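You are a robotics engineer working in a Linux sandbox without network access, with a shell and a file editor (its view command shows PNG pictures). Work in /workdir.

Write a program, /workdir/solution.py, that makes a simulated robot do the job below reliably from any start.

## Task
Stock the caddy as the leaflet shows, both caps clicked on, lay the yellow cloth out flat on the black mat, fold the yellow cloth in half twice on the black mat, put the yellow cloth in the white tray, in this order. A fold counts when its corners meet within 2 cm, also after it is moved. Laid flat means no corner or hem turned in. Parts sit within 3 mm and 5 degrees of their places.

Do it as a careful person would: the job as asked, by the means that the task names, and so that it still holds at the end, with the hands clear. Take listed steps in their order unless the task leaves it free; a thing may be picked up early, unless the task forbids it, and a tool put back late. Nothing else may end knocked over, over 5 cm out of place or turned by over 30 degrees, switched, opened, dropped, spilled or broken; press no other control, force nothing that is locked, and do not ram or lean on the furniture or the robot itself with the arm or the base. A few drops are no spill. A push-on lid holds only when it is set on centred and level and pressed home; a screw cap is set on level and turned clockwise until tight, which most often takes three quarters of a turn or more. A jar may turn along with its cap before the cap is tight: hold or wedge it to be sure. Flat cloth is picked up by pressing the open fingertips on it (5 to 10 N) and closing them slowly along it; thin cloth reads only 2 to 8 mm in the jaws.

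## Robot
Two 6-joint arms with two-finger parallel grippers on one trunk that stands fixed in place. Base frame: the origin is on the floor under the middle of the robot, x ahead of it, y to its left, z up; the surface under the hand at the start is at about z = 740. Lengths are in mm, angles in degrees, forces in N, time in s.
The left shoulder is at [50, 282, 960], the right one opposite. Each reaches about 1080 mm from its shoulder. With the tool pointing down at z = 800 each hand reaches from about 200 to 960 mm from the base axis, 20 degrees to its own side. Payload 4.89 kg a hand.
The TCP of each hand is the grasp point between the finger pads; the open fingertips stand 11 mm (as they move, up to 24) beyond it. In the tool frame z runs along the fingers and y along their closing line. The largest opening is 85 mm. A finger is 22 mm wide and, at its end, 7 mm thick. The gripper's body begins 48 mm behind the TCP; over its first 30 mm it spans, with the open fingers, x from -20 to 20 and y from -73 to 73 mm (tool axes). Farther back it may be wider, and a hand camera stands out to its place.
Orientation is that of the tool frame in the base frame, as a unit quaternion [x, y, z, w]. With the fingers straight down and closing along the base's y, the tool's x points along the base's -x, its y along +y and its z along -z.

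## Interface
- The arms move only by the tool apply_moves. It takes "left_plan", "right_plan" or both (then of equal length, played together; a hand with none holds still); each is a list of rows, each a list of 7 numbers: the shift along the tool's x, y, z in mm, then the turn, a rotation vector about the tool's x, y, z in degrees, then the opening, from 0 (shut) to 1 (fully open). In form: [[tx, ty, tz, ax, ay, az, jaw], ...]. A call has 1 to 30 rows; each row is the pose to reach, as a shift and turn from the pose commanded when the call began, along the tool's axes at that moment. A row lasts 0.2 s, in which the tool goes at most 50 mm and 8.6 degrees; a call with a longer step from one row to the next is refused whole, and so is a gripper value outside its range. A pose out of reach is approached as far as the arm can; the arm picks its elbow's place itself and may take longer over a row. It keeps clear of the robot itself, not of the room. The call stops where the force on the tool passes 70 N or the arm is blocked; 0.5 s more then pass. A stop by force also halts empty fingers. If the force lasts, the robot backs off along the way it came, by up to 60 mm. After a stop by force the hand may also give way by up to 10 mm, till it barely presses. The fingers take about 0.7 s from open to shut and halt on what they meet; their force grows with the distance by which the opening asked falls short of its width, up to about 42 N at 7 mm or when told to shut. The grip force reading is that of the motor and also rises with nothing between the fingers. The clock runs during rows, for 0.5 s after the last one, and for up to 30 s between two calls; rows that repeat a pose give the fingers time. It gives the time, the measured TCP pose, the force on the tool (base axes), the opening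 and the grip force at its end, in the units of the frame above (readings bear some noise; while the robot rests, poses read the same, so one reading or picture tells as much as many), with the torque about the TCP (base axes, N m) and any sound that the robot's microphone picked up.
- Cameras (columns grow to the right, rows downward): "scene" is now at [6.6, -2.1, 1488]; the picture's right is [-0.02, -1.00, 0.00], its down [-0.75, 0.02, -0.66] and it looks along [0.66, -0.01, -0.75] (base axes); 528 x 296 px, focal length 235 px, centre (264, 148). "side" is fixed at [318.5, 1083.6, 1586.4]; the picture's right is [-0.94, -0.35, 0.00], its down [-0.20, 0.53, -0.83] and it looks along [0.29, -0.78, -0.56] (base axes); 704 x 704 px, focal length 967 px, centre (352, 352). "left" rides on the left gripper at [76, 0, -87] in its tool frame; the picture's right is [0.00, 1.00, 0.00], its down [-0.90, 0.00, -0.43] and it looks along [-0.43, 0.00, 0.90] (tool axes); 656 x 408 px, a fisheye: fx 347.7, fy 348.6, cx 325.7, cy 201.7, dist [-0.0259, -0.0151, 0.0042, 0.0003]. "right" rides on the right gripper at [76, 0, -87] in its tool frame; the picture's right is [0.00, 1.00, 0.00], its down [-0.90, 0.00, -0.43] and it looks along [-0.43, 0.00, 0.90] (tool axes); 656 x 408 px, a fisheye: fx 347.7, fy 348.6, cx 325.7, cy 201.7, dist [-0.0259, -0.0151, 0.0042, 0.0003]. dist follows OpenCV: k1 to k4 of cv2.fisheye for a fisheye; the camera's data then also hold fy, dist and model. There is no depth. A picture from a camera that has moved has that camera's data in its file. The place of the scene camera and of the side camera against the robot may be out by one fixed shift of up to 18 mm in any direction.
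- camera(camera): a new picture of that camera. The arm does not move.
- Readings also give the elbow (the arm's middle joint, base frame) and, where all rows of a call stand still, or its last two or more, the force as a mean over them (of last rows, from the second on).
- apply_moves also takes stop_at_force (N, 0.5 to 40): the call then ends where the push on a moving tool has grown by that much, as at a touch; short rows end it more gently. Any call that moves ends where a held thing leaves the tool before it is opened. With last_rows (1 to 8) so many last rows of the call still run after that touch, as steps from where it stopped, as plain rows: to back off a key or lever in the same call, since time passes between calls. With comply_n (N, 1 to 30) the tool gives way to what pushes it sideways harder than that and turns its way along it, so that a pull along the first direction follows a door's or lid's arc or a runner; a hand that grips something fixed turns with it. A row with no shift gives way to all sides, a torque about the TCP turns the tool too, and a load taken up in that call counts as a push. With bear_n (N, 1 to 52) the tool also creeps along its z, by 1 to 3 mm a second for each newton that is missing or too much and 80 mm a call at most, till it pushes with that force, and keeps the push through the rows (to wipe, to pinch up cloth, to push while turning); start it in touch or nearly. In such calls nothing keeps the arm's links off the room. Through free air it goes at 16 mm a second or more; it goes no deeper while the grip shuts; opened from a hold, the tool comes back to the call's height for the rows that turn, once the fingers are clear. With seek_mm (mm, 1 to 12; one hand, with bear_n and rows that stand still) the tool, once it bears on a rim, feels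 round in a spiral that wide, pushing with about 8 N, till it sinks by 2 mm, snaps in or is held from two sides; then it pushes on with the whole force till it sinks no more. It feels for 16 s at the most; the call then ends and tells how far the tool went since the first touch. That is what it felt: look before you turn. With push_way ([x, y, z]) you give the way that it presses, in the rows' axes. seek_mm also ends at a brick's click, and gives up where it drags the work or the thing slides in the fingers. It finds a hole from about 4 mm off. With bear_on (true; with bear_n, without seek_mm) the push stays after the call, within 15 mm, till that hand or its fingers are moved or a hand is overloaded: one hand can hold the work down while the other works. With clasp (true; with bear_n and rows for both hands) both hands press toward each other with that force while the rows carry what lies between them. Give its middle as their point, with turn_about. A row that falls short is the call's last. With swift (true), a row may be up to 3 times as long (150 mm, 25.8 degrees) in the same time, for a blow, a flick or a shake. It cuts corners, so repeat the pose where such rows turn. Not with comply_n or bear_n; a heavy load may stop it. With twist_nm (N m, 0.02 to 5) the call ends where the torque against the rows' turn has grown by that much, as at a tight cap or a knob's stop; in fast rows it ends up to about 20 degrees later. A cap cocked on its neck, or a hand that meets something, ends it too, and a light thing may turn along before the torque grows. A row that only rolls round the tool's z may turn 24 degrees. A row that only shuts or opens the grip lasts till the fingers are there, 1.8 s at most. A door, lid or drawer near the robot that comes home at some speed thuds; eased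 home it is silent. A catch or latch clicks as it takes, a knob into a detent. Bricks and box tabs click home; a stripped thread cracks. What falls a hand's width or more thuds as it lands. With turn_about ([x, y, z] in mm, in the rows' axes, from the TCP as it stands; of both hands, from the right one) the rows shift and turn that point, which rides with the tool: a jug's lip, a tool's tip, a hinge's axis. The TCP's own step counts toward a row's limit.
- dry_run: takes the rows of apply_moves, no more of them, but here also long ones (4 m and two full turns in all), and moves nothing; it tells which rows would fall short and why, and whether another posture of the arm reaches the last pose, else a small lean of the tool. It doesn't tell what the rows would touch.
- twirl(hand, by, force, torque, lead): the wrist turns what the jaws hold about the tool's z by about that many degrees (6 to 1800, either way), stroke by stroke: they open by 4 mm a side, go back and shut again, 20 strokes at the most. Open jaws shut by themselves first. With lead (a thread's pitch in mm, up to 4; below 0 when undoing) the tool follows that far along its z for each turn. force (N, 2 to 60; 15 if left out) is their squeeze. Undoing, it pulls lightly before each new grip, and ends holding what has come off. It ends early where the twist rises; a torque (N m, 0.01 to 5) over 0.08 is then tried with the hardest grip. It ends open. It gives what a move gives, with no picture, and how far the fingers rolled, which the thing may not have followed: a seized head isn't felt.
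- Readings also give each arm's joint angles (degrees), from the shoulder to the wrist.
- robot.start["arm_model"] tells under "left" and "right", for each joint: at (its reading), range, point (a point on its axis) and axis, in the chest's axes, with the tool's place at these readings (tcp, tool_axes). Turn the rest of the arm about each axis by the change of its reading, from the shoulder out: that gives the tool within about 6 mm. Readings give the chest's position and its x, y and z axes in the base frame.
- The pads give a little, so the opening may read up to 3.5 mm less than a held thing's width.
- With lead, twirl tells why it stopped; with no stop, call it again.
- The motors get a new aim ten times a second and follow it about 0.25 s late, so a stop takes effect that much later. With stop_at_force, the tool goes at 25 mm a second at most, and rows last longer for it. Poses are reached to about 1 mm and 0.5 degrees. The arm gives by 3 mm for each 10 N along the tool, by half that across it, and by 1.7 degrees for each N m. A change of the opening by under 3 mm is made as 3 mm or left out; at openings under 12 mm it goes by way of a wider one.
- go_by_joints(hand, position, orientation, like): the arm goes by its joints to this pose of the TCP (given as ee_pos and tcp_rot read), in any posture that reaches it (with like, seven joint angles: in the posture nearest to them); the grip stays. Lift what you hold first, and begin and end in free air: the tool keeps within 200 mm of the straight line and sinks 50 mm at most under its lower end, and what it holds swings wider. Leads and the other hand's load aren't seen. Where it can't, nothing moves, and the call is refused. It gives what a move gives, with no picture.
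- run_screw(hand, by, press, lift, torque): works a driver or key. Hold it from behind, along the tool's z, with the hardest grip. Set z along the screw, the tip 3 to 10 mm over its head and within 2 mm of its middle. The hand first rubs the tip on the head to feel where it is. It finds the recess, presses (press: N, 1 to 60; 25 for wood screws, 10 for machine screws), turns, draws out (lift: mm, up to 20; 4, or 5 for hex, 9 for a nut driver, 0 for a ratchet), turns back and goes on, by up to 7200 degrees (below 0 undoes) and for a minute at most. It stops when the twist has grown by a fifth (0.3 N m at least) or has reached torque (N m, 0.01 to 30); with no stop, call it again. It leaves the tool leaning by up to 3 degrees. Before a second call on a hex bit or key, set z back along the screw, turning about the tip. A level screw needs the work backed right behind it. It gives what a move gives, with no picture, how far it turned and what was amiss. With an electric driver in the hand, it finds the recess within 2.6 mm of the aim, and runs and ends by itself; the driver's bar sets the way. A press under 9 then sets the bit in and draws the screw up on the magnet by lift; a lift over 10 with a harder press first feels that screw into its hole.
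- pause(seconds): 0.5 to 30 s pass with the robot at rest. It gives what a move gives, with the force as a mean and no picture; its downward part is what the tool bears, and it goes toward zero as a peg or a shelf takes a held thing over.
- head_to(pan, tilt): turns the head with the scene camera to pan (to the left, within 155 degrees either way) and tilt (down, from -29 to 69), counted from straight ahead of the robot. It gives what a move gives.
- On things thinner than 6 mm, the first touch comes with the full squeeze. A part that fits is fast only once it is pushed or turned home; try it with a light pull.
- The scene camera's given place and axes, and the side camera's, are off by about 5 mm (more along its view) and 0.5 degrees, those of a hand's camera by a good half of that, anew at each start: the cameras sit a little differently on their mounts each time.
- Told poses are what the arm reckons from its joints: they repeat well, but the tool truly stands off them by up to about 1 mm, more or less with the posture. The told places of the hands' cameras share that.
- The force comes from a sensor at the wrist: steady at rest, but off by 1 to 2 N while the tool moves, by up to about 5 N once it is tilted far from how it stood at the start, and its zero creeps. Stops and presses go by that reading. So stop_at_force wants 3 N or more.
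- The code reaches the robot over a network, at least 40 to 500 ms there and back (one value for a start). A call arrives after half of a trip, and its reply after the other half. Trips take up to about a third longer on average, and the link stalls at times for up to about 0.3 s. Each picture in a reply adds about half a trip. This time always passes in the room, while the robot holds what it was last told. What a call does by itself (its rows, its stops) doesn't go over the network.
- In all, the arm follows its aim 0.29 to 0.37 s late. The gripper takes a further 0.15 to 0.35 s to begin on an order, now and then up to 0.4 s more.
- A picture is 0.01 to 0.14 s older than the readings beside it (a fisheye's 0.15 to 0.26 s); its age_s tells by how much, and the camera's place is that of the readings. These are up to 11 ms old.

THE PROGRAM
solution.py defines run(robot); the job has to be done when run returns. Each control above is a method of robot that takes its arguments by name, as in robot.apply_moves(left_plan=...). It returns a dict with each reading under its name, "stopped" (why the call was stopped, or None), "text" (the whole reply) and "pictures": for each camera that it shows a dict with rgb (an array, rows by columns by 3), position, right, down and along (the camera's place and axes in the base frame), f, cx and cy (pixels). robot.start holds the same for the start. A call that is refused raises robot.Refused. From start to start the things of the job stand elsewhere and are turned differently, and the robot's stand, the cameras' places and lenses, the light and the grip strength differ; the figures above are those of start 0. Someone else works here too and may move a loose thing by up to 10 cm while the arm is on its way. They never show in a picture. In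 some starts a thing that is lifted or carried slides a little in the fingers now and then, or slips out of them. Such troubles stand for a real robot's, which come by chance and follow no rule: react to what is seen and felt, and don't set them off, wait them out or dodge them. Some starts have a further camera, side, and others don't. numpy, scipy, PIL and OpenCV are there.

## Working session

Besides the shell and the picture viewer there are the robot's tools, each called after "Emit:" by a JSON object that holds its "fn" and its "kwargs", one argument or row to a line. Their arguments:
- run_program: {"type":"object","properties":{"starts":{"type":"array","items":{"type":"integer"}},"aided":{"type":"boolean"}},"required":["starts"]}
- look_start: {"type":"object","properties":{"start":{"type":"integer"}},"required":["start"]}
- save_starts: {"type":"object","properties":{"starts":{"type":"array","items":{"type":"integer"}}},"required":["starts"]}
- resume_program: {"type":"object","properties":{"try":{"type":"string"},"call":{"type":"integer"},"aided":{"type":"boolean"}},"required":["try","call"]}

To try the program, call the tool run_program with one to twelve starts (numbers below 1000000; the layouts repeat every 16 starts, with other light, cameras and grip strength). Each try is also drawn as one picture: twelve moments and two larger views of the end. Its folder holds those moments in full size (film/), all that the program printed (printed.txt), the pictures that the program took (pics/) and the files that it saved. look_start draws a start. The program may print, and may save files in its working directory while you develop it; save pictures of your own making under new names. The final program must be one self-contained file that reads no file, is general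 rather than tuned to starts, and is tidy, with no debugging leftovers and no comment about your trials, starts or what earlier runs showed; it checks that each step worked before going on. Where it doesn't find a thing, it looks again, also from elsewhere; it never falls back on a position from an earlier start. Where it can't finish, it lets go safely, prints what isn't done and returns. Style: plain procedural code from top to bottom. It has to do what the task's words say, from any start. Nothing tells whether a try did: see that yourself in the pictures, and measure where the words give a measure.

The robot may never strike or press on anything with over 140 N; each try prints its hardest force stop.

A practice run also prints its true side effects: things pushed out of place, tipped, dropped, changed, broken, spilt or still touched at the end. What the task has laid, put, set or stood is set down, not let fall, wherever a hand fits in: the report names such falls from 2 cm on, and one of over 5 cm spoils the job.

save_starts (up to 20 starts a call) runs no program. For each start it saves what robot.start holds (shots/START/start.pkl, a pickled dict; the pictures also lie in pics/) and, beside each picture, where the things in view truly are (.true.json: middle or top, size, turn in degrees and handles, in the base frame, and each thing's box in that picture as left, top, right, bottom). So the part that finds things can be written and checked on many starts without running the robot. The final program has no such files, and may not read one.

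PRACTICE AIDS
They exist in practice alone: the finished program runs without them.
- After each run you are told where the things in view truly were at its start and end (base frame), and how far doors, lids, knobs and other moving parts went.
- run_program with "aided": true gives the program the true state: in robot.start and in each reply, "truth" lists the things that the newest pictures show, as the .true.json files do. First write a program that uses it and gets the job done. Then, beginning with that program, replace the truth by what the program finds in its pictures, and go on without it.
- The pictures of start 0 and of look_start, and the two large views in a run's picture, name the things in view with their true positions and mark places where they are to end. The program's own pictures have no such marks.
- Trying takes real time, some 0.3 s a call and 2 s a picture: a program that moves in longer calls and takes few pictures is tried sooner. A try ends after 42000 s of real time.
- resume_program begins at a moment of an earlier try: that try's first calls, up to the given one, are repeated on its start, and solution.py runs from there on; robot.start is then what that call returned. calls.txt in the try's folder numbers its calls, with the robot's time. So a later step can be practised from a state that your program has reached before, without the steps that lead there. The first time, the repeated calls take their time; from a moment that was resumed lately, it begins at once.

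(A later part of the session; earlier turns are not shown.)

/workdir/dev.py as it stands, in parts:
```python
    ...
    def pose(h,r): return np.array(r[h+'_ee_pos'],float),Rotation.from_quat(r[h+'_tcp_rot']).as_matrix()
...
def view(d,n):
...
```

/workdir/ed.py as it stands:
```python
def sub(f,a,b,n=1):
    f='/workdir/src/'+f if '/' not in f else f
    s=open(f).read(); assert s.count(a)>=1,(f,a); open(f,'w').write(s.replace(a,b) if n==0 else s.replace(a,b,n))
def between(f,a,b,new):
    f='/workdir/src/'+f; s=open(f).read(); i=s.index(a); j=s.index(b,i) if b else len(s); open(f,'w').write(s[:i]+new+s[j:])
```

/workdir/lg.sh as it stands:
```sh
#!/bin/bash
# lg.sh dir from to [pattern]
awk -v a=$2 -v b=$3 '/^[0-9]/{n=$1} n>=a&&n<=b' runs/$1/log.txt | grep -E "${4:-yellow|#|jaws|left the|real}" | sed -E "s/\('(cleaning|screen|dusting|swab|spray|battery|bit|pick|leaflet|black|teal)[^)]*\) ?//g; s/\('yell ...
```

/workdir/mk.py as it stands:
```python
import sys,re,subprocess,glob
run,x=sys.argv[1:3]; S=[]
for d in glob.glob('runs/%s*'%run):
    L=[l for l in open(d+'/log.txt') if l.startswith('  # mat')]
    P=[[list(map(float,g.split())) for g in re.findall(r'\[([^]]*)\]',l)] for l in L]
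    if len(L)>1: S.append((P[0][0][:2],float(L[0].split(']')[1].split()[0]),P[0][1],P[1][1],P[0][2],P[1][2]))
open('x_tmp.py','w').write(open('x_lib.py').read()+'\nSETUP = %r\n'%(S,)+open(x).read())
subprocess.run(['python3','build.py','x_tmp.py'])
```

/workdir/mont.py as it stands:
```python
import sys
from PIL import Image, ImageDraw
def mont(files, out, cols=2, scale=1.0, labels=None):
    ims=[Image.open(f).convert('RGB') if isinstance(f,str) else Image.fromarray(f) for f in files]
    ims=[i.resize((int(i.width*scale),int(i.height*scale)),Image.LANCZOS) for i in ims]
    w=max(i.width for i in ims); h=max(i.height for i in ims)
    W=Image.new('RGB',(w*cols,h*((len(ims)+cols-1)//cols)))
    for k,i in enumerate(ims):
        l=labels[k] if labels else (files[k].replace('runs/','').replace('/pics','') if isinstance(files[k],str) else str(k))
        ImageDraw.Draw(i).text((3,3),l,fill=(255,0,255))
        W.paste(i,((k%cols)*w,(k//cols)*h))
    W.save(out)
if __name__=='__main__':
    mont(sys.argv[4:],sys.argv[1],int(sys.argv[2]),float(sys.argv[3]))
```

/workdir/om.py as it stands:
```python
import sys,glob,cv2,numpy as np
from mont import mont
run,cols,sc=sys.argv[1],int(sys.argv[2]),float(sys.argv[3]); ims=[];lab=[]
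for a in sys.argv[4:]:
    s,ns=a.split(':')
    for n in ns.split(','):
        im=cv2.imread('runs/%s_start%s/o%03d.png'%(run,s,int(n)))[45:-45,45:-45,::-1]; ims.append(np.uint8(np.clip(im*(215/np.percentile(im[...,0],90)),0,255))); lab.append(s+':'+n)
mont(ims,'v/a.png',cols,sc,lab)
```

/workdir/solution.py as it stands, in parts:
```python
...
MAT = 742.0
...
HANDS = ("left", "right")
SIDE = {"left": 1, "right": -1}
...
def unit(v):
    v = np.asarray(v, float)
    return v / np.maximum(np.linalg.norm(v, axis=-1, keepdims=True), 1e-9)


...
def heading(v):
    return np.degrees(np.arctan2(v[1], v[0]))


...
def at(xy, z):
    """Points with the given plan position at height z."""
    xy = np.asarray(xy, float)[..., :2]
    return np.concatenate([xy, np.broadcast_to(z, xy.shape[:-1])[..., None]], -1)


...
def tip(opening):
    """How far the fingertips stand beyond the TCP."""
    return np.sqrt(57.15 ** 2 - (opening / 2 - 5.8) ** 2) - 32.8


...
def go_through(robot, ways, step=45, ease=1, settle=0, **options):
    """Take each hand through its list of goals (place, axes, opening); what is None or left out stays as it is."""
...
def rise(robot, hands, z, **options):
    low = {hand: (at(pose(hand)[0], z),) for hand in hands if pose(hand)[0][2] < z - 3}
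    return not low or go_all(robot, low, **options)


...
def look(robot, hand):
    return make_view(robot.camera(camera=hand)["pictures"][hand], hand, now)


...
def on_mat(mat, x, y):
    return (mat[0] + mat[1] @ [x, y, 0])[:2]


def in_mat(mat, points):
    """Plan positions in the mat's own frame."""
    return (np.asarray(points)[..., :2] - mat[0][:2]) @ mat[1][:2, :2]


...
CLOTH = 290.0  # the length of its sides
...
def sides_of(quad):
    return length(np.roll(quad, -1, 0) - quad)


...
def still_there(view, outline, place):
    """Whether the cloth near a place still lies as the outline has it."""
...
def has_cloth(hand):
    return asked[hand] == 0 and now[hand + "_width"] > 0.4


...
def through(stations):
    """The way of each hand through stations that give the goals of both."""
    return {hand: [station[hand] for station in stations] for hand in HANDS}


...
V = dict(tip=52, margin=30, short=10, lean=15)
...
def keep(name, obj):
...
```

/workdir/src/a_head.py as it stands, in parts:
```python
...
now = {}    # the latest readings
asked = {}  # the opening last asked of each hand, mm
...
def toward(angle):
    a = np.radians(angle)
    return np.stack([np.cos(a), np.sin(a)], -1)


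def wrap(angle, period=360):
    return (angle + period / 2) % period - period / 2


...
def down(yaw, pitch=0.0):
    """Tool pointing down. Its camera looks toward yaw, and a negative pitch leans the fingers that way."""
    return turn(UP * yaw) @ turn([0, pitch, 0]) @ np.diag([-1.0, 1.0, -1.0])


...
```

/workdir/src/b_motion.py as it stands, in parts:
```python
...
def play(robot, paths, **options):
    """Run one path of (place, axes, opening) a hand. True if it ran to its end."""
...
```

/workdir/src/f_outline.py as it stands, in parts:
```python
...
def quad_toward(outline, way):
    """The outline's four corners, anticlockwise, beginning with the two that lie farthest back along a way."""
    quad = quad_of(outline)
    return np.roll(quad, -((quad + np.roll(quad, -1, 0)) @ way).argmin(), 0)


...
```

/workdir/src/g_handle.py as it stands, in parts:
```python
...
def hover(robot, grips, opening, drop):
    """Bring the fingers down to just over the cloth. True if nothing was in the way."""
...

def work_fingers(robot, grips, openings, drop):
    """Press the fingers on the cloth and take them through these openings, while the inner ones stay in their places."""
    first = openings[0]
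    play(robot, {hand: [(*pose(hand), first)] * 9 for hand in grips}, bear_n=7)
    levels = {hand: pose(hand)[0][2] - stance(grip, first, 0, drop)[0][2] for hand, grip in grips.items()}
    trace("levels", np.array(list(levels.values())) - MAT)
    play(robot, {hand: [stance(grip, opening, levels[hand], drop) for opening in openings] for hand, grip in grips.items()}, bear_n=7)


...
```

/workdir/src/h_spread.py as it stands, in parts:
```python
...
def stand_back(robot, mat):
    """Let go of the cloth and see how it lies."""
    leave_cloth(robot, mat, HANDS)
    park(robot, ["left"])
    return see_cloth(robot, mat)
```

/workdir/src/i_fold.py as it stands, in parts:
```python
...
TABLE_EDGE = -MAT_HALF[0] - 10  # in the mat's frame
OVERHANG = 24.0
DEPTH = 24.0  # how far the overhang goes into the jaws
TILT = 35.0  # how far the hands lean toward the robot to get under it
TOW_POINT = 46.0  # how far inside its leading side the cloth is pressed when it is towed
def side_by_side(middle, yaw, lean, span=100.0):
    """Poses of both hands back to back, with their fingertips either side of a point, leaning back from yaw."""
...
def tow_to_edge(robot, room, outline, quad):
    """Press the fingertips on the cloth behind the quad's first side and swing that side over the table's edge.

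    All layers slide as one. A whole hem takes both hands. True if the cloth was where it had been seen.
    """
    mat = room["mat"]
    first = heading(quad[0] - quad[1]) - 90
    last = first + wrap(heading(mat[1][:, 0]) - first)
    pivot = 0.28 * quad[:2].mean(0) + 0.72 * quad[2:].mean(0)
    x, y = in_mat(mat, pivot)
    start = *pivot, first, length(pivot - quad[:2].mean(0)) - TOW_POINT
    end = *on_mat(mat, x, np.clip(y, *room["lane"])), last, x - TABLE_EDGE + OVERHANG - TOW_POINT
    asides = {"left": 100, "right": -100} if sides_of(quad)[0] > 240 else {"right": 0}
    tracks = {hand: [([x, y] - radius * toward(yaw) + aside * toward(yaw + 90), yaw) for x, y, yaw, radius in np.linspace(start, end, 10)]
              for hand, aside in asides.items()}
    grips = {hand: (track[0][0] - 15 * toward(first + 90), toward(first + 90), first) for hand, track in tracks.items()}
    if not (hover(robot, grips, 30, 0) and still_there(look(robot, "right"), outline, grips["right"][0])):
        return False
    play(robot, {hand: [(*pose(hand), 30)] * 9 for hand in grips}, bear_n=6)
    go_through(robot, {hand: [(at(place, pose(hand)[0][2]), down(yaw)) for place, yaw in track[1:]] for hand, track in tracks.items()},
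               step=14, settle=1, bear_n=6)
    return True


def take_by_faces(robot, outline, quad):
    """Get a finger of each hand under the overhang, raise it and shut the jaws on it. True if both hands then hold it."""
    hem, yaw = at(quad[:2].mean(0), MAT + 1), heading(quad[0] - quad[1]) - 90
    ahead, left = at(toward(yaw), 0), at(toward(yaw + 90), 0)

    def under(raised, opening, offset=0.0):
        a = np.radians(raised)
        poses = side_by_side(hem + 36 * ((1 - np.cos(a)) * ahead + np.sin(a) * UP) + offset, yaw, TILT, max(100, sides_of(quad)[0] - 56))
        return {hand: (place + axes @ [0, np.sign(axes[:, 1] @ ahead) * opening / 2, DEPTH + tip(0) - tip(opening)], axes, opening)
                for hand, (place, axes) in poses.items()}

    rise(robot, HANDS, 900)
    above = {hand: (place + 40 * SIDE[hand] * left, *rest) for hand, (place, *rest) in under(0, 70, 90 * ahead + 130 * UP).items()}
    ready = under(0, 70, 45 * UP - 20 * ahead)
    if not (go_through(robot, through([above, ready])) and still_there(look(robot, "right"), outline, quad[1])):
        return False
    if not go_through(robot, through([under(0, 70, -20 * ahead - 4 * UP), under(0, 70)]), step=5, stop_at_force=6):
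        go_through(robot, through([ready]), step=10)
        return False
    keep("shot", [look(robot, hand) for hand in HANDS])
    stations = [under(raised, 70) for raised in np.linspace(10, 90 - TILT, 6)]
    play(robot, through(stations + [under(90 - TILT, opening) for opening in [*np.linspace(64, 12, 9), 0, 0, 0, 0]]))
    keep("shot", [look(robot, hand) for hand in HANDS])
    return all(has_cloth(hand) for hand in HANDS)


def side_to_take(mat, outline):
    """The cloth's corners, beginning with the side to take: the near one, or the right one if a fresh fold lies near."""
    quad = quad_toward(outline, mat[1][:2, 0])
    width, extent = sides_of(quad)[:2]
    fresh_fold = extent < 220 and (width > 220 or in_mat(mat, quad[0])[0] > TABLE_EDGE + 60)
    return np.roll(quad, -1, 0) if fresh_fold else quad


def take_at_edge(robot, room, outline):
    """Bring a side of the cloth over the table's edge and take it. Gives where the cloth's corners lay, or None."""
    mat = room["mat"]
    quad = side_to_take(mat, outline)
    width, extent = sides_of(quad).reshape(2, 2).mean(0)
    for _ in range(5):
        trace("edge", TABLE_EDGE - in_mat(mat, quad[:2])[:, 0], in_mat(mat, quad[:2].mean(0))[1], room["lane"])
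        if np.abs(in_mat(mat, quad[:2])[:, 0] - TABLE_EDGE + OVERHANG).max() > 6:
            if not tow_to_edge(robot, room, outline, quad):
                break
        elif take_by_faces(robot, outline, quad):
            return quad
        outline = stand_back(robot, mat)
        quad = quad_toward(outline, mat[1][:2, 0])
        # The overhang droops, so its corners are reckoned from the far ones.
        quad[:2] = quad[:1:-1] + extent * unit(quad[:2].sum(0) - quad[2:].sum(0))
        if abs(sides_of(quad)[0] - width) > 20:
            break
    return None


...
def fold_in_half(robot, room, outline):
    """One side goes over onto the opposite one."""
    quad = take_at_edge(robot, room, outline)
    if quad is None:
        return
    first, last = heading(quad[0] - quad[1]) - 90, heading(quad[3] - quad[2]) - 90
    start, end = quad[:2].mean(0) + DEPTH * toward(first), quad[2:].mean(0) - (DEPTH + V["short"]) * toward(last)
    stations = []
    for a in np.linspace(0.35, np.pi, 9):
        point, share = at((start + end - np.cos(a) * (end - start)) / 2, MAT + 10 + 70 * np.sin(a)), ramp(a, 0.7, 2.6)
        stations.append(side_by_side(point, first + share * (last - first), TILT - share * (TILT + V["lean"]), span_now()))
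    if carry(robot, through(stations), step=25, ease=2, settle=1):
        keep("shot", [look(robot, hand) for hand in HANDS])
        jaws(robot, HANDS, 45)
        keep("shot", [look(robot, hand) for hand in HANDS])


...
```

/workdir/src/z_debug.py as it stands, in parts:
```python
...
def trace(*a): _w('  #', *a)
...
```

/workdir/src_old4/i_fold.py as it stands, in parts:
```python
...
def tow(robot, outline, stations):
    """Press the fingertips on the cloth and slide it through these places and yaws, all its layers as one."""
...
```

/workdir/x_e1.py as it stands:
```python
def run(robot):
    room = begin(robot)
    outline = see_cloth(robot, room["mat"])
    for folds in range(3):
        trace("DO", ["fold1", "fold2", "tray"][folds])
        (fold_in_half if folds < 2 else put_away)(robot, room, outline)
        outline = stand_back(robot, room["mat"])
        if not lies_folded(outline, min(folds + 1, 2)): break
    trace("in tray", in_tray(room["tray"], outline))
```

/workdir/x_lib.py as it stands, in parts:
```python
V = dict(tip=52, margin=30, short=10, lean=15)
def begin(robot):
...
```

```bash
cd /workdir && ./lg.sh 053_start180 0 400 'yellow|# [edfDi]|faces 19|approached|left the|passed|real' | grep -v see_cloth; grep TRUE runs/053_start180/log.txt | sed 's/, /,/g'; python3 om.py 053 8 0.6 180:$(ls runs/053_start180/o*.png | sed -E 's/.*o0*([0-9]+).png/\1/' | paste -sd,)
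```

```text
1 CAM scene begin [[748,170,743],[767,-121,745],[482,-143,752],[461,145,755]],0.97,756.0) 
  # DO fold1
  # edge [-128.26 -122.31] -32.40 (-70,10)
  # edge [ 2.06 30.54] -26.71 (-70,10)
  # edge [10.03 27.26] -40.01 (-70,10)
  # edge [17.77 25.73] -49.91 (-70,10)
  # edge [17.9  25.51] -50.47 (-70,10)
  # folded? 1 [131.29 141.03   0.63   5.07] 8.71 11.00
  # in tray False
real time 109.98
  # TRUE [[748,170,743],[767,-121,745],[482,-143,752],[461,145,755]] 0.97 756.00 gaps [286,288,289,292,406,411]
  # TRUE [[622,136,743],[612,-155,745],[329,-149,723],[337,142,754]] 0.98 754.00 gaps [284,285,291,293,405,409]
  # TRUE [[614,136,743],[612,-155,744],[334,-164,726],[324,129,750]] 0.98 751.00 gaps [279,290,291,294,405,411]
  # TRUE [[607,135,743],[613,-155,744],[336,-174,728],[316,119,744]] 0.97 752.00 gaps [278,290,291,294,404,411]
  # TRUE [[607,135,743],[613,-155,744],[336,-174,727],[315,119,744]] 0.97 752.00 gaps [278,290,292,294,405,411]
  # TRUE [[604,134,743],[613,-155,744],[337,-178,726],[314,115,736]] 0.97 752.00 gaps [278,289,291,294,403,411]
  # TRUE [[604,134,743],[613,-155,744],[337,-178,726],[314,115,736]] 0.97 752.00 gaps [278,289,291,294,403,411]
```

View /workdir/v/a.png

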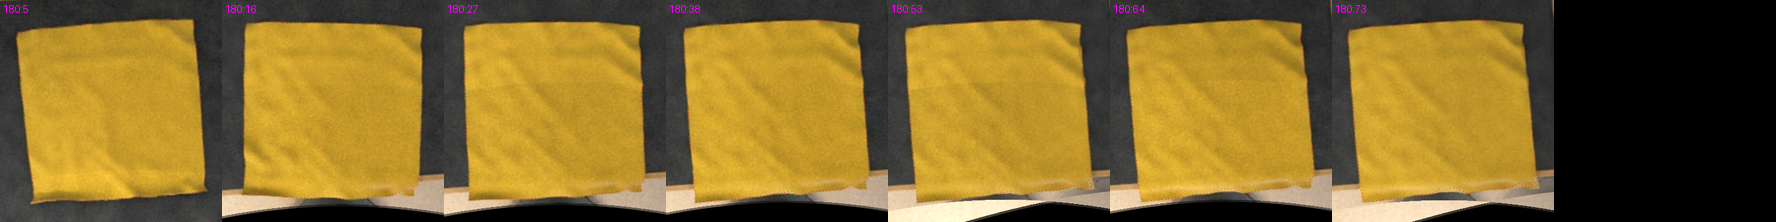

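```bash
cd /workdir && ./lg.sh 053_start180 6 55 'tow_to_edge [0-9]|tow_to_edge/go|still' | cut -c1-140
```

```text
  # still there 1.00 117
9 take_at_edge/tow_to_edge 9 t427 3s l [513,110,770] F[0,0,2] w30.0 g0 r [522,-89,766] F[1,0,7] w30.0 g0  
10 tow_to_edge/go_through 12 t430 5s l [361,96,767] F[3,0,6] w30.0 g0 r [376,-103,766] F[3,1,7] w30.0 g1  
  # still there 1.00 117
20 take_at_edge/tow_to_edge 9 t448 4s l [378,96,770] F[0,0,2] w30.0 g0 r [373,-103,767] F[-1,0,0] w30.4 g0  
21 tow_to_edge/go_through 3 t449 2s l [362,80,767] F[1,0,2] w30.0 g0 r [378,-118,766] F[0,2,5] w30.4 g0  
  # still there 1.00 119
31 take_at_edge/tow_to_edge 9 t467 4s l [373,87,770] F[1,0,1] w30.0 g0 r [376,-111,766] F[0,0,3] w30.0 g0  
32 tow_to_edge/go_through 3 t468 2s l [362,78,767] F[1,0,2] w30.0 g0 r [377,-121,766] F[-1,2,9] w30.4 g0  
  # still there 1.00 116
42 take_at_edge/tow_to_edge 9 t486 4s l [368,80,769] F[0,-1,2] w30.0 g0 r [376,-120,767] F[0,0,1] w30.0 g0  
43 tow_to_edge/go_through 2 t487 3s l [362,74,768] F[1,0,1] w30.0 g0 r [377,-124,767] F[-1,0,1] w30.0 g0  
```

```bash
cd /workdir && cat > t16.py <<'E'
import re,glob,sys,numpy as np
R=[]
for d in sorted(glob.glob('runs/%s_*'%sys.argv[1])):
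    L=open(d+'/log.txt').read().splitlines()
    for i,l in enumerate(L):
        if '# levels' in l and 'pinch/work' in L[i-1] and i+2<len(L):
            lv=[float(x) for x in re.findall(r'-?[\d.]+',l)]
            g=lambda s:re.findall(r' ([lr]) \[(.*?)\] F\[(.*?)\] w([\d.]+)',s)
            a,b,c=g(L[i-1]),g(L[i+1]),g(L[i+2])
            if len(lv)==1 and c: R.append((lv[0],eval(a[0][2])[2],eval(b[0][2])[2],float(a[0][3]),float(c[0][3]),a[0][0]=='l',int(d.split('start')[1])))
R=np.array(R); print(len(R))
for name,m in (('first',R[:,3]<36),('second',R[:,3]>36)):
    for lo,hi in ((-9,0),(0,1),(1,2),(2,3),(3,4),(4,6),(6,30)):
        k=m&(R[:,0]>=lo)&(R[:,0]<hi)
        if k.any(): print(name,'level',lo,hi,'n',k.sum(),'F',R[k,1].mean().round(1),R[k,2].mean().round(1),'empty',(R[k,4]<.4).sum(),'thin',((R[k,4]>=.4)&(R[k,4]<1.6)).sum())
for s in np.unique(R[:,6]): k=(R[:,6]==s)&(R[:,3]<36); print(int(s),'%d/%d'%((R[k,4]<1.6).sum(),k.sum()),end='; ')
E
python3 t16.py 051
```

```text
272
first level 0 1 n 9 F 7.1 6.7 empty 1 thin 0
first level 1 2 n 85 F 6.8 6.9 empty 22 thin 8
first level 2 3 n 67 F 6.4 7.0 empty 10 thin 8
first level 3 4 n 36 F 5.9 6.6 empty 5 thin 5
first level 4 6 n 17 F 4.9 7.2 empty 2 thin 0
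first level 6 30 n 11 F 5.6 6.2 empty 2 thin 0
second level 0 1 n 1 F 7.0 6.0 empty 0 thin 0
second level 1 2 n 31 F 6.9 7.1 empty 1 thin 0
second level 2 3 n 9 F 3.8 6.6 empty 0 thin 1
second level 3 4 n 4 F 5.8 6.5 empty 0 thin 0
second level 4 6 n 2 F 5.0 8.0 empty 0 thin 0
176 5/16; 177 6/22; 179 7/18; 180 7/17; 181 6/27; 182 7/15; 184 2/9; 185 4/23; 188 4/18; 189 1/8; 190 7/25; 191 7/27; 
```

```bash
cd /workdir && python3 - <<'E'
from ed import *
sub('g_handle.py','''def work_fingers(''','''def press_cloth(robot, hands, force):
    """Bear on the cloth till the fingertips have flattened it and sink no further."""
    for rows in (9, 4, 4, 4, 4):
        before = {hand: pose(hand)[0][2] for hand in hands}
        play(robot, {hand: [(*pose(hand), asked[hand])] * rows for hand in hands}, bear_n=force)
        if all(before[hand] - pose(hand)[0][2] < 0.6 and now[hand + "_force"][2] > force / 2 for hand in hands):
            break


def work_fingers(''')
sub('g_handle.py','''    play(robot, {hand: [(*pose(hand), first)] * 9 for hand in grips}, bear_n=7)
''','''    press_cloth(robot, grips, 7)
''')
sub('i_fold.py','''    play(robot, {hand: [(*pose(hand), 30)] * 9 for hand in grips}, bear_n=6)
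''','''    press_cloth(robot, grips, 6)
''')
E
python3 mk.py 051 x_e1.py
cat > rs.sh <<'E'
#!/bin/bash
# summary of the last N resume runs
A=""
for d in $(ls runs | tail -${1:-1}); do echo "== $d"
awk '/^[0-9]/{n=$1} /TRUE/{sub(/# TRUE/,n)} {print}' runs/$d/log.txt | grep -E "${2:-gaps|# [eDi]|# folded|faces 19|approached|left the|passed|meet|real}" | grep -v see_cloth | sed -E "s/\('(cleaning|screen|dusting|swab|spray|battery|bit|pick|leaflet|black|teal|white)[^)]*\) ?//g; s/\('yellow cloth', //; s/, /,/g; s/\.[0-9]+([], )])/\1/g; s/ +/ /g; s/take_at_edge.//" | cut -c1-140
A="$A $d"
done
python3 - $A <<'P'
import sys,glob,cv2,numpy as np
from mont import mont
ims=[];lab=[]
for d in sys.argv[1:]:
    for f in sorted(glob.glob('runs/%s/o*.png'%d)):
        im=cv2.imread(f)[45:-45,45:-45,::-1]; ims.append(np.uint8(np.clip(im*(215/np.percentile(im[...,0],93)),0,255))); lab.append(d[9:]+':'+f[-7:-4])
mont(ims,'v/a.png',7,0.55,lab)
P
E
chmod +x rs.sh
```

```text
1741 lines
```

Emit:
{"fn": "resume_program", "kwargs": {
  "try": "051_start180",
  "call": 237,
  "aided": true
}}

```text
start 180: the program ran to its end; ended at 560 s after 87 calls; force stops 0; side effects: none; picture: runs/054_start180/film.png
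truly, at the start (base frame, mm): cleaning caddy middle [605.0, 376.0, 756.0], turned -113.0 degrees; screen spray middle [434.0, 412.0, 792.0], turned 98.0 degrees; dusting brush middle [440.0, 339.0, 787.0], turned 55.0 degrees; swab tube middle [496.0, 359.0, 773.0], turned -36.0 degrees; spray cap middle [350.0, 437.0, 754.0], turned -151.0 degrees; swab tube top middle [504.0, 408.0, 750.0], turned -60.0 degrees; yellow cloth middle [838.0, -318.0, 760.0], its own corners [[835.0, -335.0, 741.0], [942.0, -280.0, 742.0], [858.0, -372.0, 768.0], [723.0, -353.0, 741.0]], 22% lying open; black mat top [584.0, 41.0, 742.0], turned -86.0 degrees; white tray top [540.0, -329.0, 744.0], turned -86.0 degrees; white tray middle [540.0, -329.0, 752.0], turned -86.0 degrees; leaflet middle [937.0, 81.0, 873.0], turned -85.0 degrees; bit packet middle [622.0, -503.0, 748.0], turned 0.0 degrees; battery packet middle [503.0, -512.0, 748.0], turned 7.0 degrees; pick tin middle [717.0, -496.0, 748.0], turned -86.0 degrees
truly, at the end (base frame, mm): cleaning caddy middle [605.0, 376.0, 756.0], turned -113.0 degrees; screen spray middle [624.0, 420.0, 797.0], turned 95.0 degrees; dusting brush middle [604.0, 374.0, 793.0], turned 70.0 degrees; swab tube middle [587.0, 332.0, 779.0], turned -36.0 degrees; spray cap middle [624.0, 420.0, 840.0], turned -152.0 degrees; swab tube top middle [587.0, 332.0, 813.0], turned -60.0 degrees; yellow cloth middle [468.0, 6.0, 743.0], its own corners [[598.0, 161.0, 743.0], [616.0, -131.0, 745.0], [333.0, -145.0, 720.0], [341.0, 144.0, 744.0]], 94% lying open; black mat top [584.0, 41.0, 742.0], turned -86.0 degrees; white tray top [540.0, -329.0, 744.0], turned -86.0 degrees; leaflet middle [937.0, 81.0, 873.0], turned -85.0 degrees
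```

```bash
cd /workdir && ./rs.sh 1 'yellow|gaps|# [eDi]|# folded|faces 19|approached|left the|passed|meet|real|press_cloth'
```

```text
== 054_start180
1 CAM scene begin [[748,170,743],[767,-121,745],[482,-143,752],[461,145,755]],0,756) 
 5 [[748,170,743],[767,-121,745],[482,-143,752],[461,145,755]] 0 756 gaps [286,288,289,292,406,411]
 # DO fold1
 # edge [-128 -122] -32 (-70,10)
9 tow_to_edge/press_cloth 9 t428 4s l [512,110,769] F[0,-1,2] w30 g0 r [522,-89,766] F[-1,0,4] w30 g0 
10 tow_to_edge/press_cloth 4 t429 3s l [512,109,767] F[1,0,4] w30 g0 r [522,-89,766] F[-1,0,5] w30 g0 
11 tow_to_edge/press_cloth 4 t430 4s l [512,109,767] F[0,-1,6] w30 g0 r [522,-89,766] F[-2,0,8] w30 g0 
 18 [[597,161,743],[623,-129,745],[335,-158,737],[315,131,722]] 0 749 gaps [284,290,290,291,404,413]
 # edge [26 17] -36 (-70,10)
22 tow_to_edge/press_cloth 9 t451 5s l [361,90,770] F[0,0,2] w30 g0 r [381,-107,766] F[-4,-2,9] w30 g0 
23 tow_to_edge/press_cloth 4 t452 3s l [361,90,767] F[0,0,2] w30 g0 r [381,-107,766] F[-3,0,12] w30 g2 
24 tow_to_edge/press_cloth 4 t454 3s l [361,90,766] F[1,-1,1] w30 g1 r [382,-107,766] F[-4,-1,15] w30 g1 
25 tow_to_edge/press_cloth 4 t455 4s l [360,90,766] F[-1,0,8] w30 g1 r [381,-107,767] F[0,1,1] w30 g0 
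26 tow_to_edge/press_cloth 4 t457 4s l [361,90,766] F[1,0,1] w30 g0 r [381,-107,767] F[0,0,0] w30 g0 
 33 [[597,161,743],[618,-131,745],[338,-153,720],[317,136,721]] 0 749 gaps [282,282,290,293,403,408]
 # edge [26 23] -31 (-70,10)
37 CAM left take_by_faces [[597,161,743],[618,-131,745],[346,-153,716],[321,134,719]],0,749)
39 take_by_faces 19 t480 7s l [327,112,772] F[1,0,3] w0 g22 r [347,-129,772] F[-1,0,-1] w0 g24 
40 CAM left take_by_faces [[597,161,743],[618,-131,745],[339,-153,720],[316,135,723]],0,749)
 48 [[597,161,743],[618,-131,745],[339,-153,720],[316,135,723]] 0 749 gaps [281,283,289,293,403,407]
 # edge [25 23] -31 (-70,10)
52 CAM left take_by_faces [[597,161,743],[618,-131,745],[346,-153,716],[321,135,722]],0,749)
54 take_by_faces 19 t508 11s l [328,111,772] F[1,0,2] w1 g30 r [346,-129,772] F[0,0,-1] w0 g24 
55 CAM left take_by_faces [[597,161,743],[618,-131,745],[337,-153,721],[336,131,759]],0,759)
56 CAM right take_by_faces [[597,161,743],[618,-131,745],[338,-153,721],[336,131,759]],0,759)
 65 [[598,161,743],[617,-131,745],[336,-148,720],[325,141,742]] 0 756 gaps [274,283,290,293,399,406]
 # edge [24 24] -27 (-70,10)
69 CAM left take_by_faces [[598,161,743],[617,-131,745],[344,-148,715],[325,141,742]],0,756)
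71 take_by_faces 19 t538 10s l [328,117,773] F[1,0,2] w1 g30 r [346,-125,772] F[0,-1,0] w0 g23 
72 CAM left take_by_faces [[598,161,743],[617,-131,745],[336,-149,720],[333,135,764]],0,764)
73 CAM right take_by_faces [[598,161,743],[617,-131,745],[335,-149,720],[333,135,764]],0,764)
 82 [[598,161,743],[616,-131,745],[333,-145,720],[341,144,744]] 0 762 gaps [258,284,290,293,389,405]
 87 [[598,161,743],[616,-131,745],[333,-145,720],[341,144,744]] 0 762 gaps [258,284,290,293,389,405]
 # folded? 1 [121 138 -1 8 ] 14 18.00
 # in tray False
real time 187.55
```

View /workdir/v/a.png

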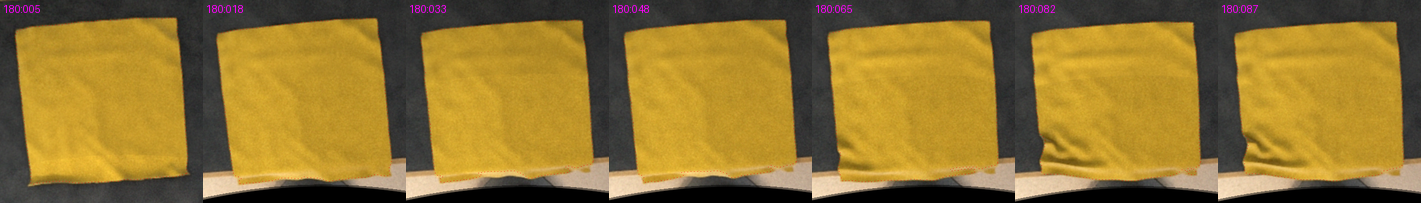

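```bash
cd /workdir && cat ex.py; ./lg.sh 054_start180 11 13 '.'; ./lg.sh 054_start180 33 39 'go_through'; python3 - <<'E'
import glob,cv2,numpy as np
from mont import mont
fs=sorted(glob.glob('runs/054_start180/pics/*.png')); print([f[-14:] for f in fs[:14]])
import dev
ims=[dev.view('054_start180',n)[0]['rgb'] if isinstance(dev.view('054_start180',n),tuple) else dev.view('054_start180',n)['rgb'] for n in (37,38,40,41)]
mont([np.uint8(np.clip(i[60:,100:560]*1.4,0,255)) for i in ims],'v/a.png',4,0.9,['37','38','40','41'])
E
```

```text
from dev import *
import os
d=sys.argv[1]; ims=[];lab=[]
for a in sys.argv[3:]:
    dd,n=(a.split(':') if ':' in a else (d,a))
    if '_' not in dd: dd=d.split('_')[0]+'_start'+dd
    if n[0]=='o':
        im=cv2.imread('runs/%s/o%03d.png'%(dd,int(n[1:])))[45:-45,45:-45,::-1]; im=np.uint8(np.clip(im*(215/np.percentile(im[...,0],90)),0,255)); im=cv2.resize(im,(300,300),interpolation=cv2.INTER_AREA)
    else:
        v=view(dd,int(n)); im=v['rgb'][60:360,175:475].astype(float); im=np.uint8(np.clip((im/255)**.7*270,0,255))
    ims.append(im); lab.append(a)
mont(ims,'v/a.png',int(sys.argv[2]),1.0,lab)
11 tow_to_edge/press_cloth 4 t430 4s l [512,109,767] F[0,-1,6] w30.0 g0 r [522,-89,766] F[-2,0,8] w30.0 g0  
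12 tow_to_edge/go_through 12 t434 7s l [362,96,767] F[3,0,6] w30.0 g1 r [377,-103,766] F[2,0,4] w30.0 g0  
13 rise/go_through 7 t436 3s l [361,97,898] F[1,0,1] w30.0 g0 r [376,-103,898] F[0,0,-1] w30.0 g0  
34 take_by_faces/go_through 19 t472 2s l [326,111,804] F[1,0,3] w70.0 g0 r [344,-128,802] F[-1,-1,-1] w70.0 g0  
36 take_by_faces/go_through 15 t476 3s l [345,114,756] F[0,0,2] w70.4 g0 r [365,-128,756] F[-1,0,-1] w70.0 g0  
['/278_right.png', '/279_scene.png', '/281_right.png', '/283_right.png', '/286_right.png', '/295_right.png', '/297_right.png', '/300_right.png', '/311_right.png', '/313_right.png', '/315_right.png', 's/317_left.png', '/318_right.png', 's/320_left.png']
```

View /workdir/v/a.png

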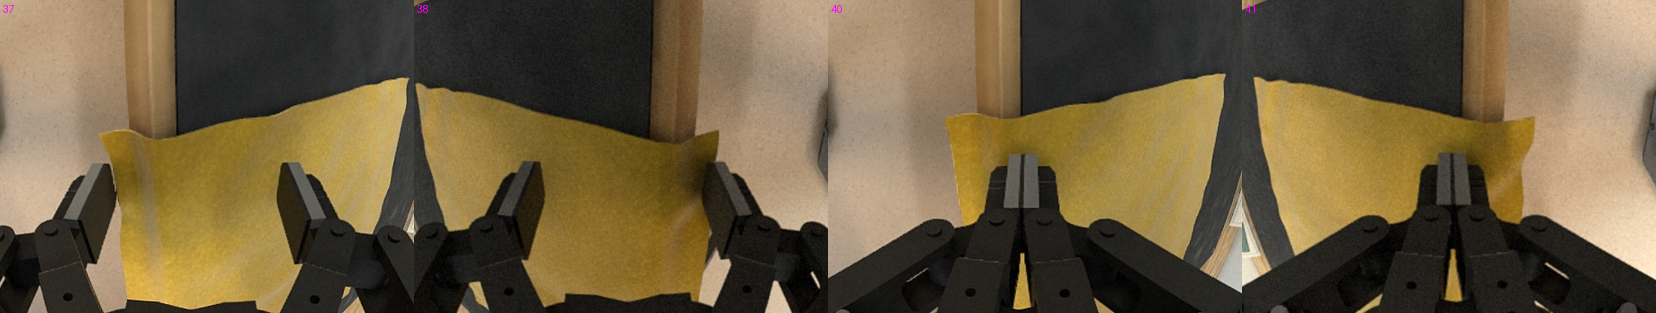

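```bash
cd /workdir && python3 - <<'E'
from ed import *
between('i_fold.py','def take_by_faces','def side_to_take','''def take_by_faces(robot, mat, outline, quad):
    """Get a finger of each hand under the overhang, raise it and shut the jaws on it. True if both hands then hold it."""
    y, span = in_mat(mat, quad[:2].mean(0))[1], max(100, sides_of(quad)[0] - 52)

    def lower_tips_at(x, z, opening=80.0, wider=0):
        poses = side_by_side(at(on_mat(mat, TABLE_EDGE + x, y), MAT + z), heading(mat[1][:, 0]), TILT, span)
        return {hand: (place + axes @ [0, SIDE[hand] * opening / 2, tip(0) - tip(opening)] + wider * SIDE[hand] * mat[1][:, 1], axes, opening)
                for hand, (place, axes) in poses.items()}

    def creep(*spots):
        return go_through(robot, through([lower_tips_at(*spot) for spot in spots]), step=5, stop_at_force=6)

    rise(robot, HANDS, 900)
    if not (go_through(robot, through([lower_tips_at(80, 110, wider=40), lower_tips_at(-32, 25)]))
            and still_there(look(robot, "right"), outline, quad[1])):
        return False
    if not creep((-28, -20)):
        return False
    creep((-26, -34), (-5, -34))
    keep("shot", [look(robot, hand) for hand in HANDS])
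    if not creep((-8, -24), (-7, -10), (-5, 2), (4, 11)):
        creep((-32, 25))
        return False
    keep("shot", [look(robot, hand) for hand in HANDS])
    play(robot, through([lower_tips_at(4, 11, opening) for opening in [*np.linspace(72, 12, 9), 0, 0, 0, 0]]))
    keep("shot", [look(robot, hand) for hand in HANDS])
    return all(has_cloth(hand) for hand in HANDS)


''')
sub('i_fold.py','take_by_faces(robot, outline, quad):\n            return','take_by_faces(robot, mat, outline, quad):\n            return')
sub('i_fold.py','quad[:1:-1] + extent * unit','quad[:1:-1] + (extent if extent < 220 else CLOTH + 5) * unit')
sub('i_fold.py','DEPTH = 24.0  # how far the overhang goes into the jaws\n','')
between('i_fold.py','    first, last = heading(quad[0] - quad[1]) - 90, heading(quad[3] - quad[2]) - 90','    stations = []','''    mat, way = room["mat"], unit(quad[2:].sum(0) - quad[:2].sum(0))
    start = on_mat(mat, TABLE_EDGE, in_mat(mat, quad[:2].mean(0))[1])
    end = start + (2 * (quad.mean(0) - start) @ way - V["short"]) * way
    first = heading(mat[1][:, 0])
    last = 2 * heading(way) - first
''')
E
sed -i 's/faces 19/faces 13/' rs.sh; sed -i 's/faces 19/faces 13/' summ.py; python3 - <<'E'
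import subprocess; subprocess.run(['python3','mk.py','051','x_e1.py'])
exec(open('solution.py').read().split('import pickle as _pk')[0])
print({h:p[1][:,1].round(2) for h,p in side_by_side(np.array([400,0,742.]),0,35).items()})
E
```

```text
1746 lines
{'left': array([0.82, 0.  , 0.57]), 'right': array([-0.82,  0.  , -0.57])}
```

Emit:
{"fn": "resume_program", "kwargs": {
  "try": "051_start180",
  "call": 237,
  "aided": true
}}

```text
start 180: the program ran to its end; ended at 544 s after 82 calls; force stops 0; side effects: none; picture: runs/055_start180/film.png
truly, at the start (base frame, mm): cleaning caddy middle [605.0, 376.0, 756.0], turned -113.0 degrees; screen spray middle [434.0, 412.0, 792.0], turned 98.0 degrees; dusting brush middle [440.0, 339.0, 787.0], turned 55.0 degrees; swab tube middle [496.0, 359.0, 773.0], turned -36.0 degrees; spray cap middle [350.0, 437.0, 754.0], turned -151.0 degrees; swab tube top middle [504.0, 408.0, 750.0], turned -60.0 degrees; yellow cloth middle [838.0, -318.0, 760.0], its own corners [[835.0, -335.0, 741.0], [942.0, -280.0, 742.0], [858.0, -372.0, 768.0], [723.0, -353.0, 741.0]], 22% lying open; black mat top [584.0, 41.0, 742.0], turned -86.0 degrees; white tray top [540.0, -329.0, 744.0], turned -86.0 degrees; white tray middle [540.0, -329.0, 752.0], turned -86.0 degrees; leaflet middle [937.0, 81.0, 873.0], turned -85.0 degrees; bit packet middle [622.0, -503.0, 748.0], turned 0.0 degrees; battery packet middle [503.0, -512.0, 748.0], turned 7.0 degrees; pick tin middle [717.0, -496.0, 748.0], turned -86.0 degrees
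truly, at the end (base frame, mm): cleaning caddy middle [605.0, 376.0, 756.0], turned -113.0 degrees; screen spray middle [624.0, 420.0, 797.0], turned 95.0 degrees; dusting brush middle [604.0, 374.0, 793.0], turned 70.0 degrees; swab tube middle [587.0, 332.0, 779.0], turned -36.0 degrees; spray cap middle [624.0, 420.0, 840.0], turned -152.0 degrees; swab tube top middle [587.0, 332.0, 813.0], turned -60.0 degrees; yellow cloth middle [467.0, 4.0, 743.0], its own corners [[597.0, 161.0, 743.0], [620.0, -130.0, 745.0], [334.0, -152.0, 728.0], [314.0, 139.0, 738.0]], 98% lying open; black mat top [584.0, 41.0, 742.0], turned -86.0 degrees; white tray top [540.0, -329.0, 744.0], turned -86.0 degrees; leaflet middle [937.0, 81.0, 873.0], turned -85.0 degrees
```

```bash
cd /workdir && ./rs.sh 1 'CAM left.*yellow|gaps|# [eDi]|# folded|faces 13|approached|left the|passed|meet|real|grown|push'
```

```text
== 055_start180
 5 [[748,170,743],[767,-121,745],[482,-143,752],[461,145,755]] 0 756 gaps [286,288,289,292,406,411]
 # DO fold1
 # edge [-128 -122] -32 (-70,10)
 18 [[597,161,743],[623,-129,745],[335,-159,738],[316,130,722]] 0 749 gaps [283,290,290,291,402,414]
 # edge [31 22] -36 (-70,10)
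 32 [[597,161,743],[623,-129,745],[334,-156,735],[313,133,729]] 0 749 gaps [286,290,290,291,406,412]
 # edge [31 22] -33 (-70,10)
 47 [[597,161,743],[622,-130,745],[334,-154,732],[313,138,736]] 0 749 gaps [285,289,292,293,409,411]
 # edge [30 23] -30 (-70,10)
 62 [[597,161,743],[621,-130,745],[334,-152,729],[314,139,738]] 0 749 gaps [284,288,292,292,408,409]
 # edge [30 24] -29 (-70,10)
 77 [[597,161,743],[620,-130,745],[334,-152,728],[314,139,738]] 0 749 gaps [284,287,292,292,407,409]
 82 [[597,161,743],[620,-130,745],[334,-152,728],[314,139,738]] 0 749 gaps [284,287,292,292,407,409]
 # folded? 1 [135 139 -0 7] 7 9.02
 # in tray False
real time 173.17
```

View /workdir/v/a.png

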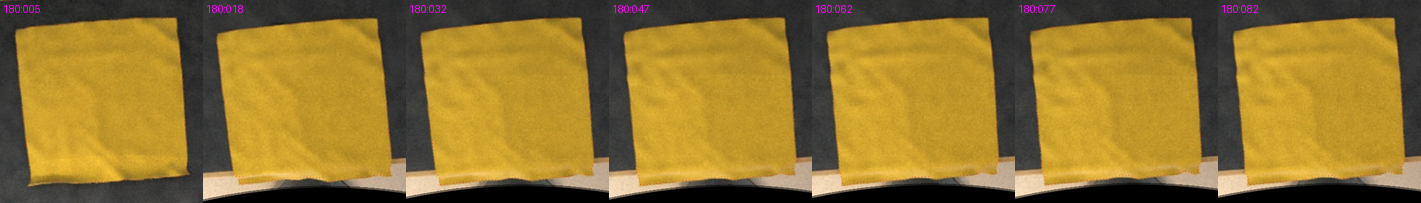

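```bash
cd /workdir && python3 - <<'E'
from ed import *
between('i_fold.py','    for _ in range(5):\n        trace("edge"','    return None\n\n\n# ---','''    for _ in range(5):
        # An overhang droops and a creased hem stands up, so the corners of that side are reckoned from the other two.
        quad[:2] = quad[:1:-1] + (extent if extent < 220 else CLOTH + 5) * unit(quad[:2].sum(0) - quad[2:].sum(0))
        overhang = TABLE_EDGE - in_mat(mat, quad[:2])[:, 0]
        trace("edge", overhang, in_mat(mat, quad[:2].mean(0))[1], room["lane"])
        if overhang.min() < OVERHANG - 8 or overhang.max() > OVERHANG + 12:
            if not tow_to_edge(robot, room, outline, quad):
                break
        elif take_by_faces(robot, mat, outline, quad):
            return quad
        outline = stand_back(robot, mat)
        quad = quad_toward(outline, mat[1][:2, 0])
        if abs(sides_of(quad)[2] - width) > 20:
            break
''')
E
python3 mk.py 051 x_e1.py
```

```text
1747 lines
```

Emit:
{"fn": "resume_program", "kwargs": {
  "try": "051_start180",
  "call": 237,
  "aided": true
}}

```text
start 180: the program ran to its end; ended at 616 s after 131 calls; force stops 0; side effects: none; picture: runs/056_start180/film.png
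truly, at the start (base frame, mm): cleaning caddy middle [605.0, 376.0, 756.0], turned -113.0 degrees; screen spray middle [434.0, 412.0, 792.0], turned 98.0 degrees; dusting brush middle [440.0, 339.0, 787.0], turned 55.0 degrees; swab tube middle [496.0, 359.0, 773.0], turned -36.0 degrees; spray cap middle [350.0, 437.0, 754.0], turned -151.0 degrees; swab tube top middle [504.0, 408.0, 750.0], turned -60.0 degrees; yellow cloth middle [838.0, -318.0, 760.0], its own corners [[835.0, -335.0, 741.0], [942.0, -280.0, 742.0], [858.0, -372.0, 768.0], [723.0, -353.0, 741.0]], 22% lying open; black mat top [584.0, 41.0, 742.0], turned -86.0 degrees; white tray top [540.0, -329.0, 744.0], turned -86.0 degrees; white tray middle [540.0, -329.0, 752.0], turned -86.0 degrees; leaflet middle [937.0, 81.0, 873.0], turned -85.0 degrees; bit packet middle [622.0, -503.0, 748.0], turned 0.0 degrees; battery packet middle [503.0, -512.0, 748.0], turned 7.0 degrees; pick tin middle [717.0, -496.0, 748.0], turned -86.0 degrees
truly, at the end (base frame, mm): cleaning caddy middle [605.0, 376.0, 756.0], turned -113.0 degrees; screen spray middle [624.0, 420.0, 797.0], turned 95.0 degrees; dusting brush middle [604.0, 374.0, 793.0], turned 70.0 degrees; swab tube middle [587.0, 332.0, 779.0], turned -36.0 degrees; spray cap middle [624.0, 420.0, 840.0], turned -152.0 degrees; swab tube top middle [587.0, 332.0, 813.0], turned -60.0 degrees; yellow cloth middle [458.0, 66.0, 745.0], its own corners [[616.0, 30.0, 743.0], [330.0, -26.0, 735.0], [325.0, -10.0, 733.0], [610.0, 39.0, 750.0]], 48% lying open; black mat top [584.0, 41.0, 742.0], turned -86.0 degrees; white tray top [540.0, -329.0, 744.0], turned -86.0 degrees; white tray middle [540.0, -329.0, 752.0], turned -86.0 degrees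; battery packet middle [503.0, -512.0, 748.0], turned 7.0 degrees; bit packet middle [622.0, -503.0, 748.0], turned 0.0 degrees; pick tin middle [717.0, -496.0, 748.0], turned -86.0 degrees
```

```bash
cd /workdir && ./rs.sh 1 'CAM left.*yellow|gaps|# [eDi]|# folded|faces 13|approached|left the|passed|meet|real|grown|push'
```

```text
== 056_start180
 5 [[748,170,743],[767,-121,745],[482,-143,752],[461,145,755]] 0 756 gaps [286,288,289,292,406,411]
 # DO fold1
 # edge [-119 -121] -32 (-70,10)
 18 [[605,159,743],[623,-131,745],[335,-153,738],[314,134,742]] 0 749 gaps [288,289,291,292,407,413]
 # edge [23 23] -31 (-70,10)
26 CAM left take_by_faces [[605,159,743],[623,-131,745],[363,-145,780],[329,129,776]],0,780)
28 take_by_faces 13 t459 6s l [328,111,772] F[1,0,2] w1 g29 r [345,-128,772] F[-1,0,-1] w2 g4 
29 CAM left take_by_faces [[605,159,743],[623,-131,745],[347,-147,773],[325,126,776]],0,776)
32 CAM left fold_in_half [[605,159,743],[626,-131,746],[605,-124,776],[579,147,779]],0,779)
35 CAM left fold_in_half [[605,159,743],[625,-131,746],[623,-126,759],[594,155,760]],0,760)
 42 [[605,159,743],[625,-131,746],[625,-127,747],[596,156,752]] 0 757 gaps [4,13,285,287,289,291]
 # folded? 1 [-3 -0 2 10 ] 4 6.31
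 # DO fold2
 # edge [-126 -271] -175 (-70,10)
 58 [[620,37,743],[340,-54,740],[338,-45,739],[614,45,750]] 0 761 gaps [9,12,291,292,294,294]
 # edge [50 6 ] -15 (-70,10)
 74 [[617,32,743],[333,-38,735],[329,-26,735],[611,40,750]] 0 766 gaps [12,13,289,290,293,294]
 # edge [50 15] 1 (-70,10)
 90 [[617,31,743],[331,-31,735],[327,-17,734],[611,40,750]] 0 771 gaps [13,15,289,290,293,294]
 # edge [50 16] 6 (-70,10)
 106 [[616,30,743],[330,-28,735],[326,-13,734],[611,39,750]] 0 771 gaps [12,16,289,290,292,293]
 # edge [50 18] 9 (-70,10)
 122 [[616,30,743],[330,-26,735],[325,-10,733],[610,39,750]] 0 772 gaps [13,17,288,290,292,294]
 131 [[616,30,743],[330,-26,735],[325,-10,733],[610,39,750]] 0 772 gaps [13,17,288,290,292,294]
 # folded? 2 [ -0 1 116 146] 11 15.25
 # in tray False
real time 258.07
```

View /workdir/v/a.png

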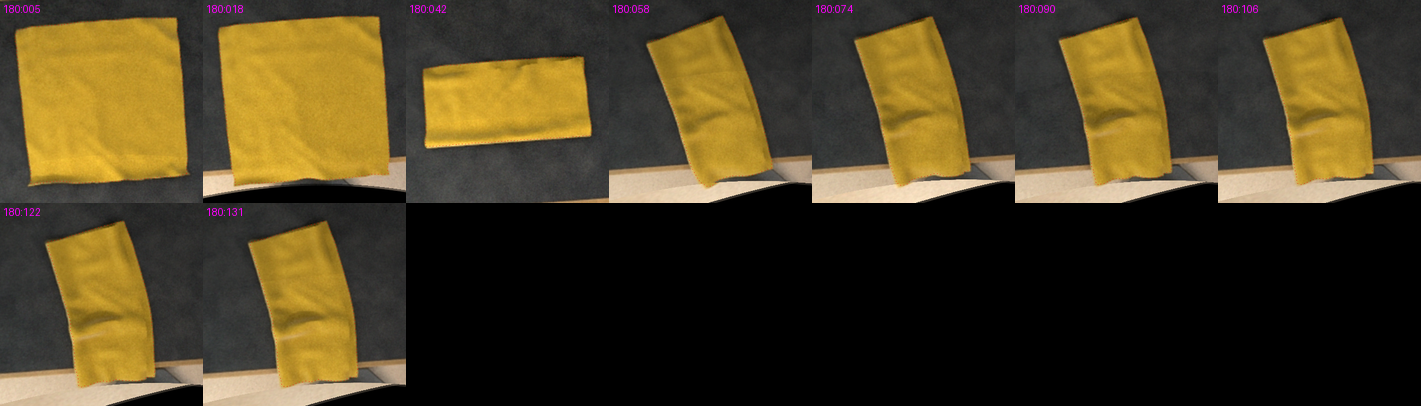

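```bash
cd /workdir && python3 - <<'E'
from ed import *
between('i_fold.py','def tow_to_edge','def take_by_faces','''def tow(robot, outline, tracks, opening=50.0):
    """Press the fingertips on the cloth and slide it, all its layers as one, through each hand's places and yaws."""
    grips = {hand: (place - opening / 2 * toward(yaw + 90), toward(yaw + 90), yaw) for hand, ((place, yaw), *_) in tracks.items()}
    if not (hover(robot, grips, opening, 0) and still_there(look(robot, "right"), outline, grips["right"][0])):
        return False
    press_cloth(robot, grips, 6)
    ways = {hand: [(at(place, pose(hand)[0][2]), down(yaw)) for place, yaw in track[1:]] for hand, track in tracks.items()}
    return go_through(robot, ways, step=14, settle=1, bear_n=6)


def tow_to_edge(robot, room, outline, quad):
    """Turn the quad's first side toward the robot and bring it over the table's edge. True if the hands got there.

    Limp cloth follows only where it is pressed: the open cloth at both near corners, the folded strip at both ends.
    """
    mat, (width, extent) = room["mat"], sides_of(quad)[:2]
    first = heading(quad[0] - quad[1]) - 90
    by, reach = wrap(heading(mat[1][:, 0]) - first), extent / 2 - TOW_POINT
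    if width > 220:
        spots, drift = {"left": (-reach, 100, 0), "right": (-reach, -100, 0)}, 0
    elif extent > 220:
        spots, drift = {"left": (reach, 0, -180), "right": (-reach, 0, 0)}, -by
    else:
        spots, drift = {"right": (-reach, 0, 0)}, by
    x, y = in_mat(mat, quad.mean(0))
    back, aside = x - (TABLE_EDGE - OVERHANG + extent / 2), np.clip(y + drift, *room["lane"]) - y
    course = [(on_mat(mat, x - back * t ** 2, y + aside * t * (2 - t)), first + by * t) for t in np.linspace(0, 1, 10)]
    return tow(robot, outline, {hand: [(middle + ahead * toward(yaw) + left * toward(yaw + 90), yaw + twist) for middle, yaw in course]
                                for hand, (ahead, left, twist) in spots.items()})


''')
E
sed -i 's/short=10/short=6/' x_lib.py; python3 mk.py 051 x_e1.py
```

```text
1754 lines
```

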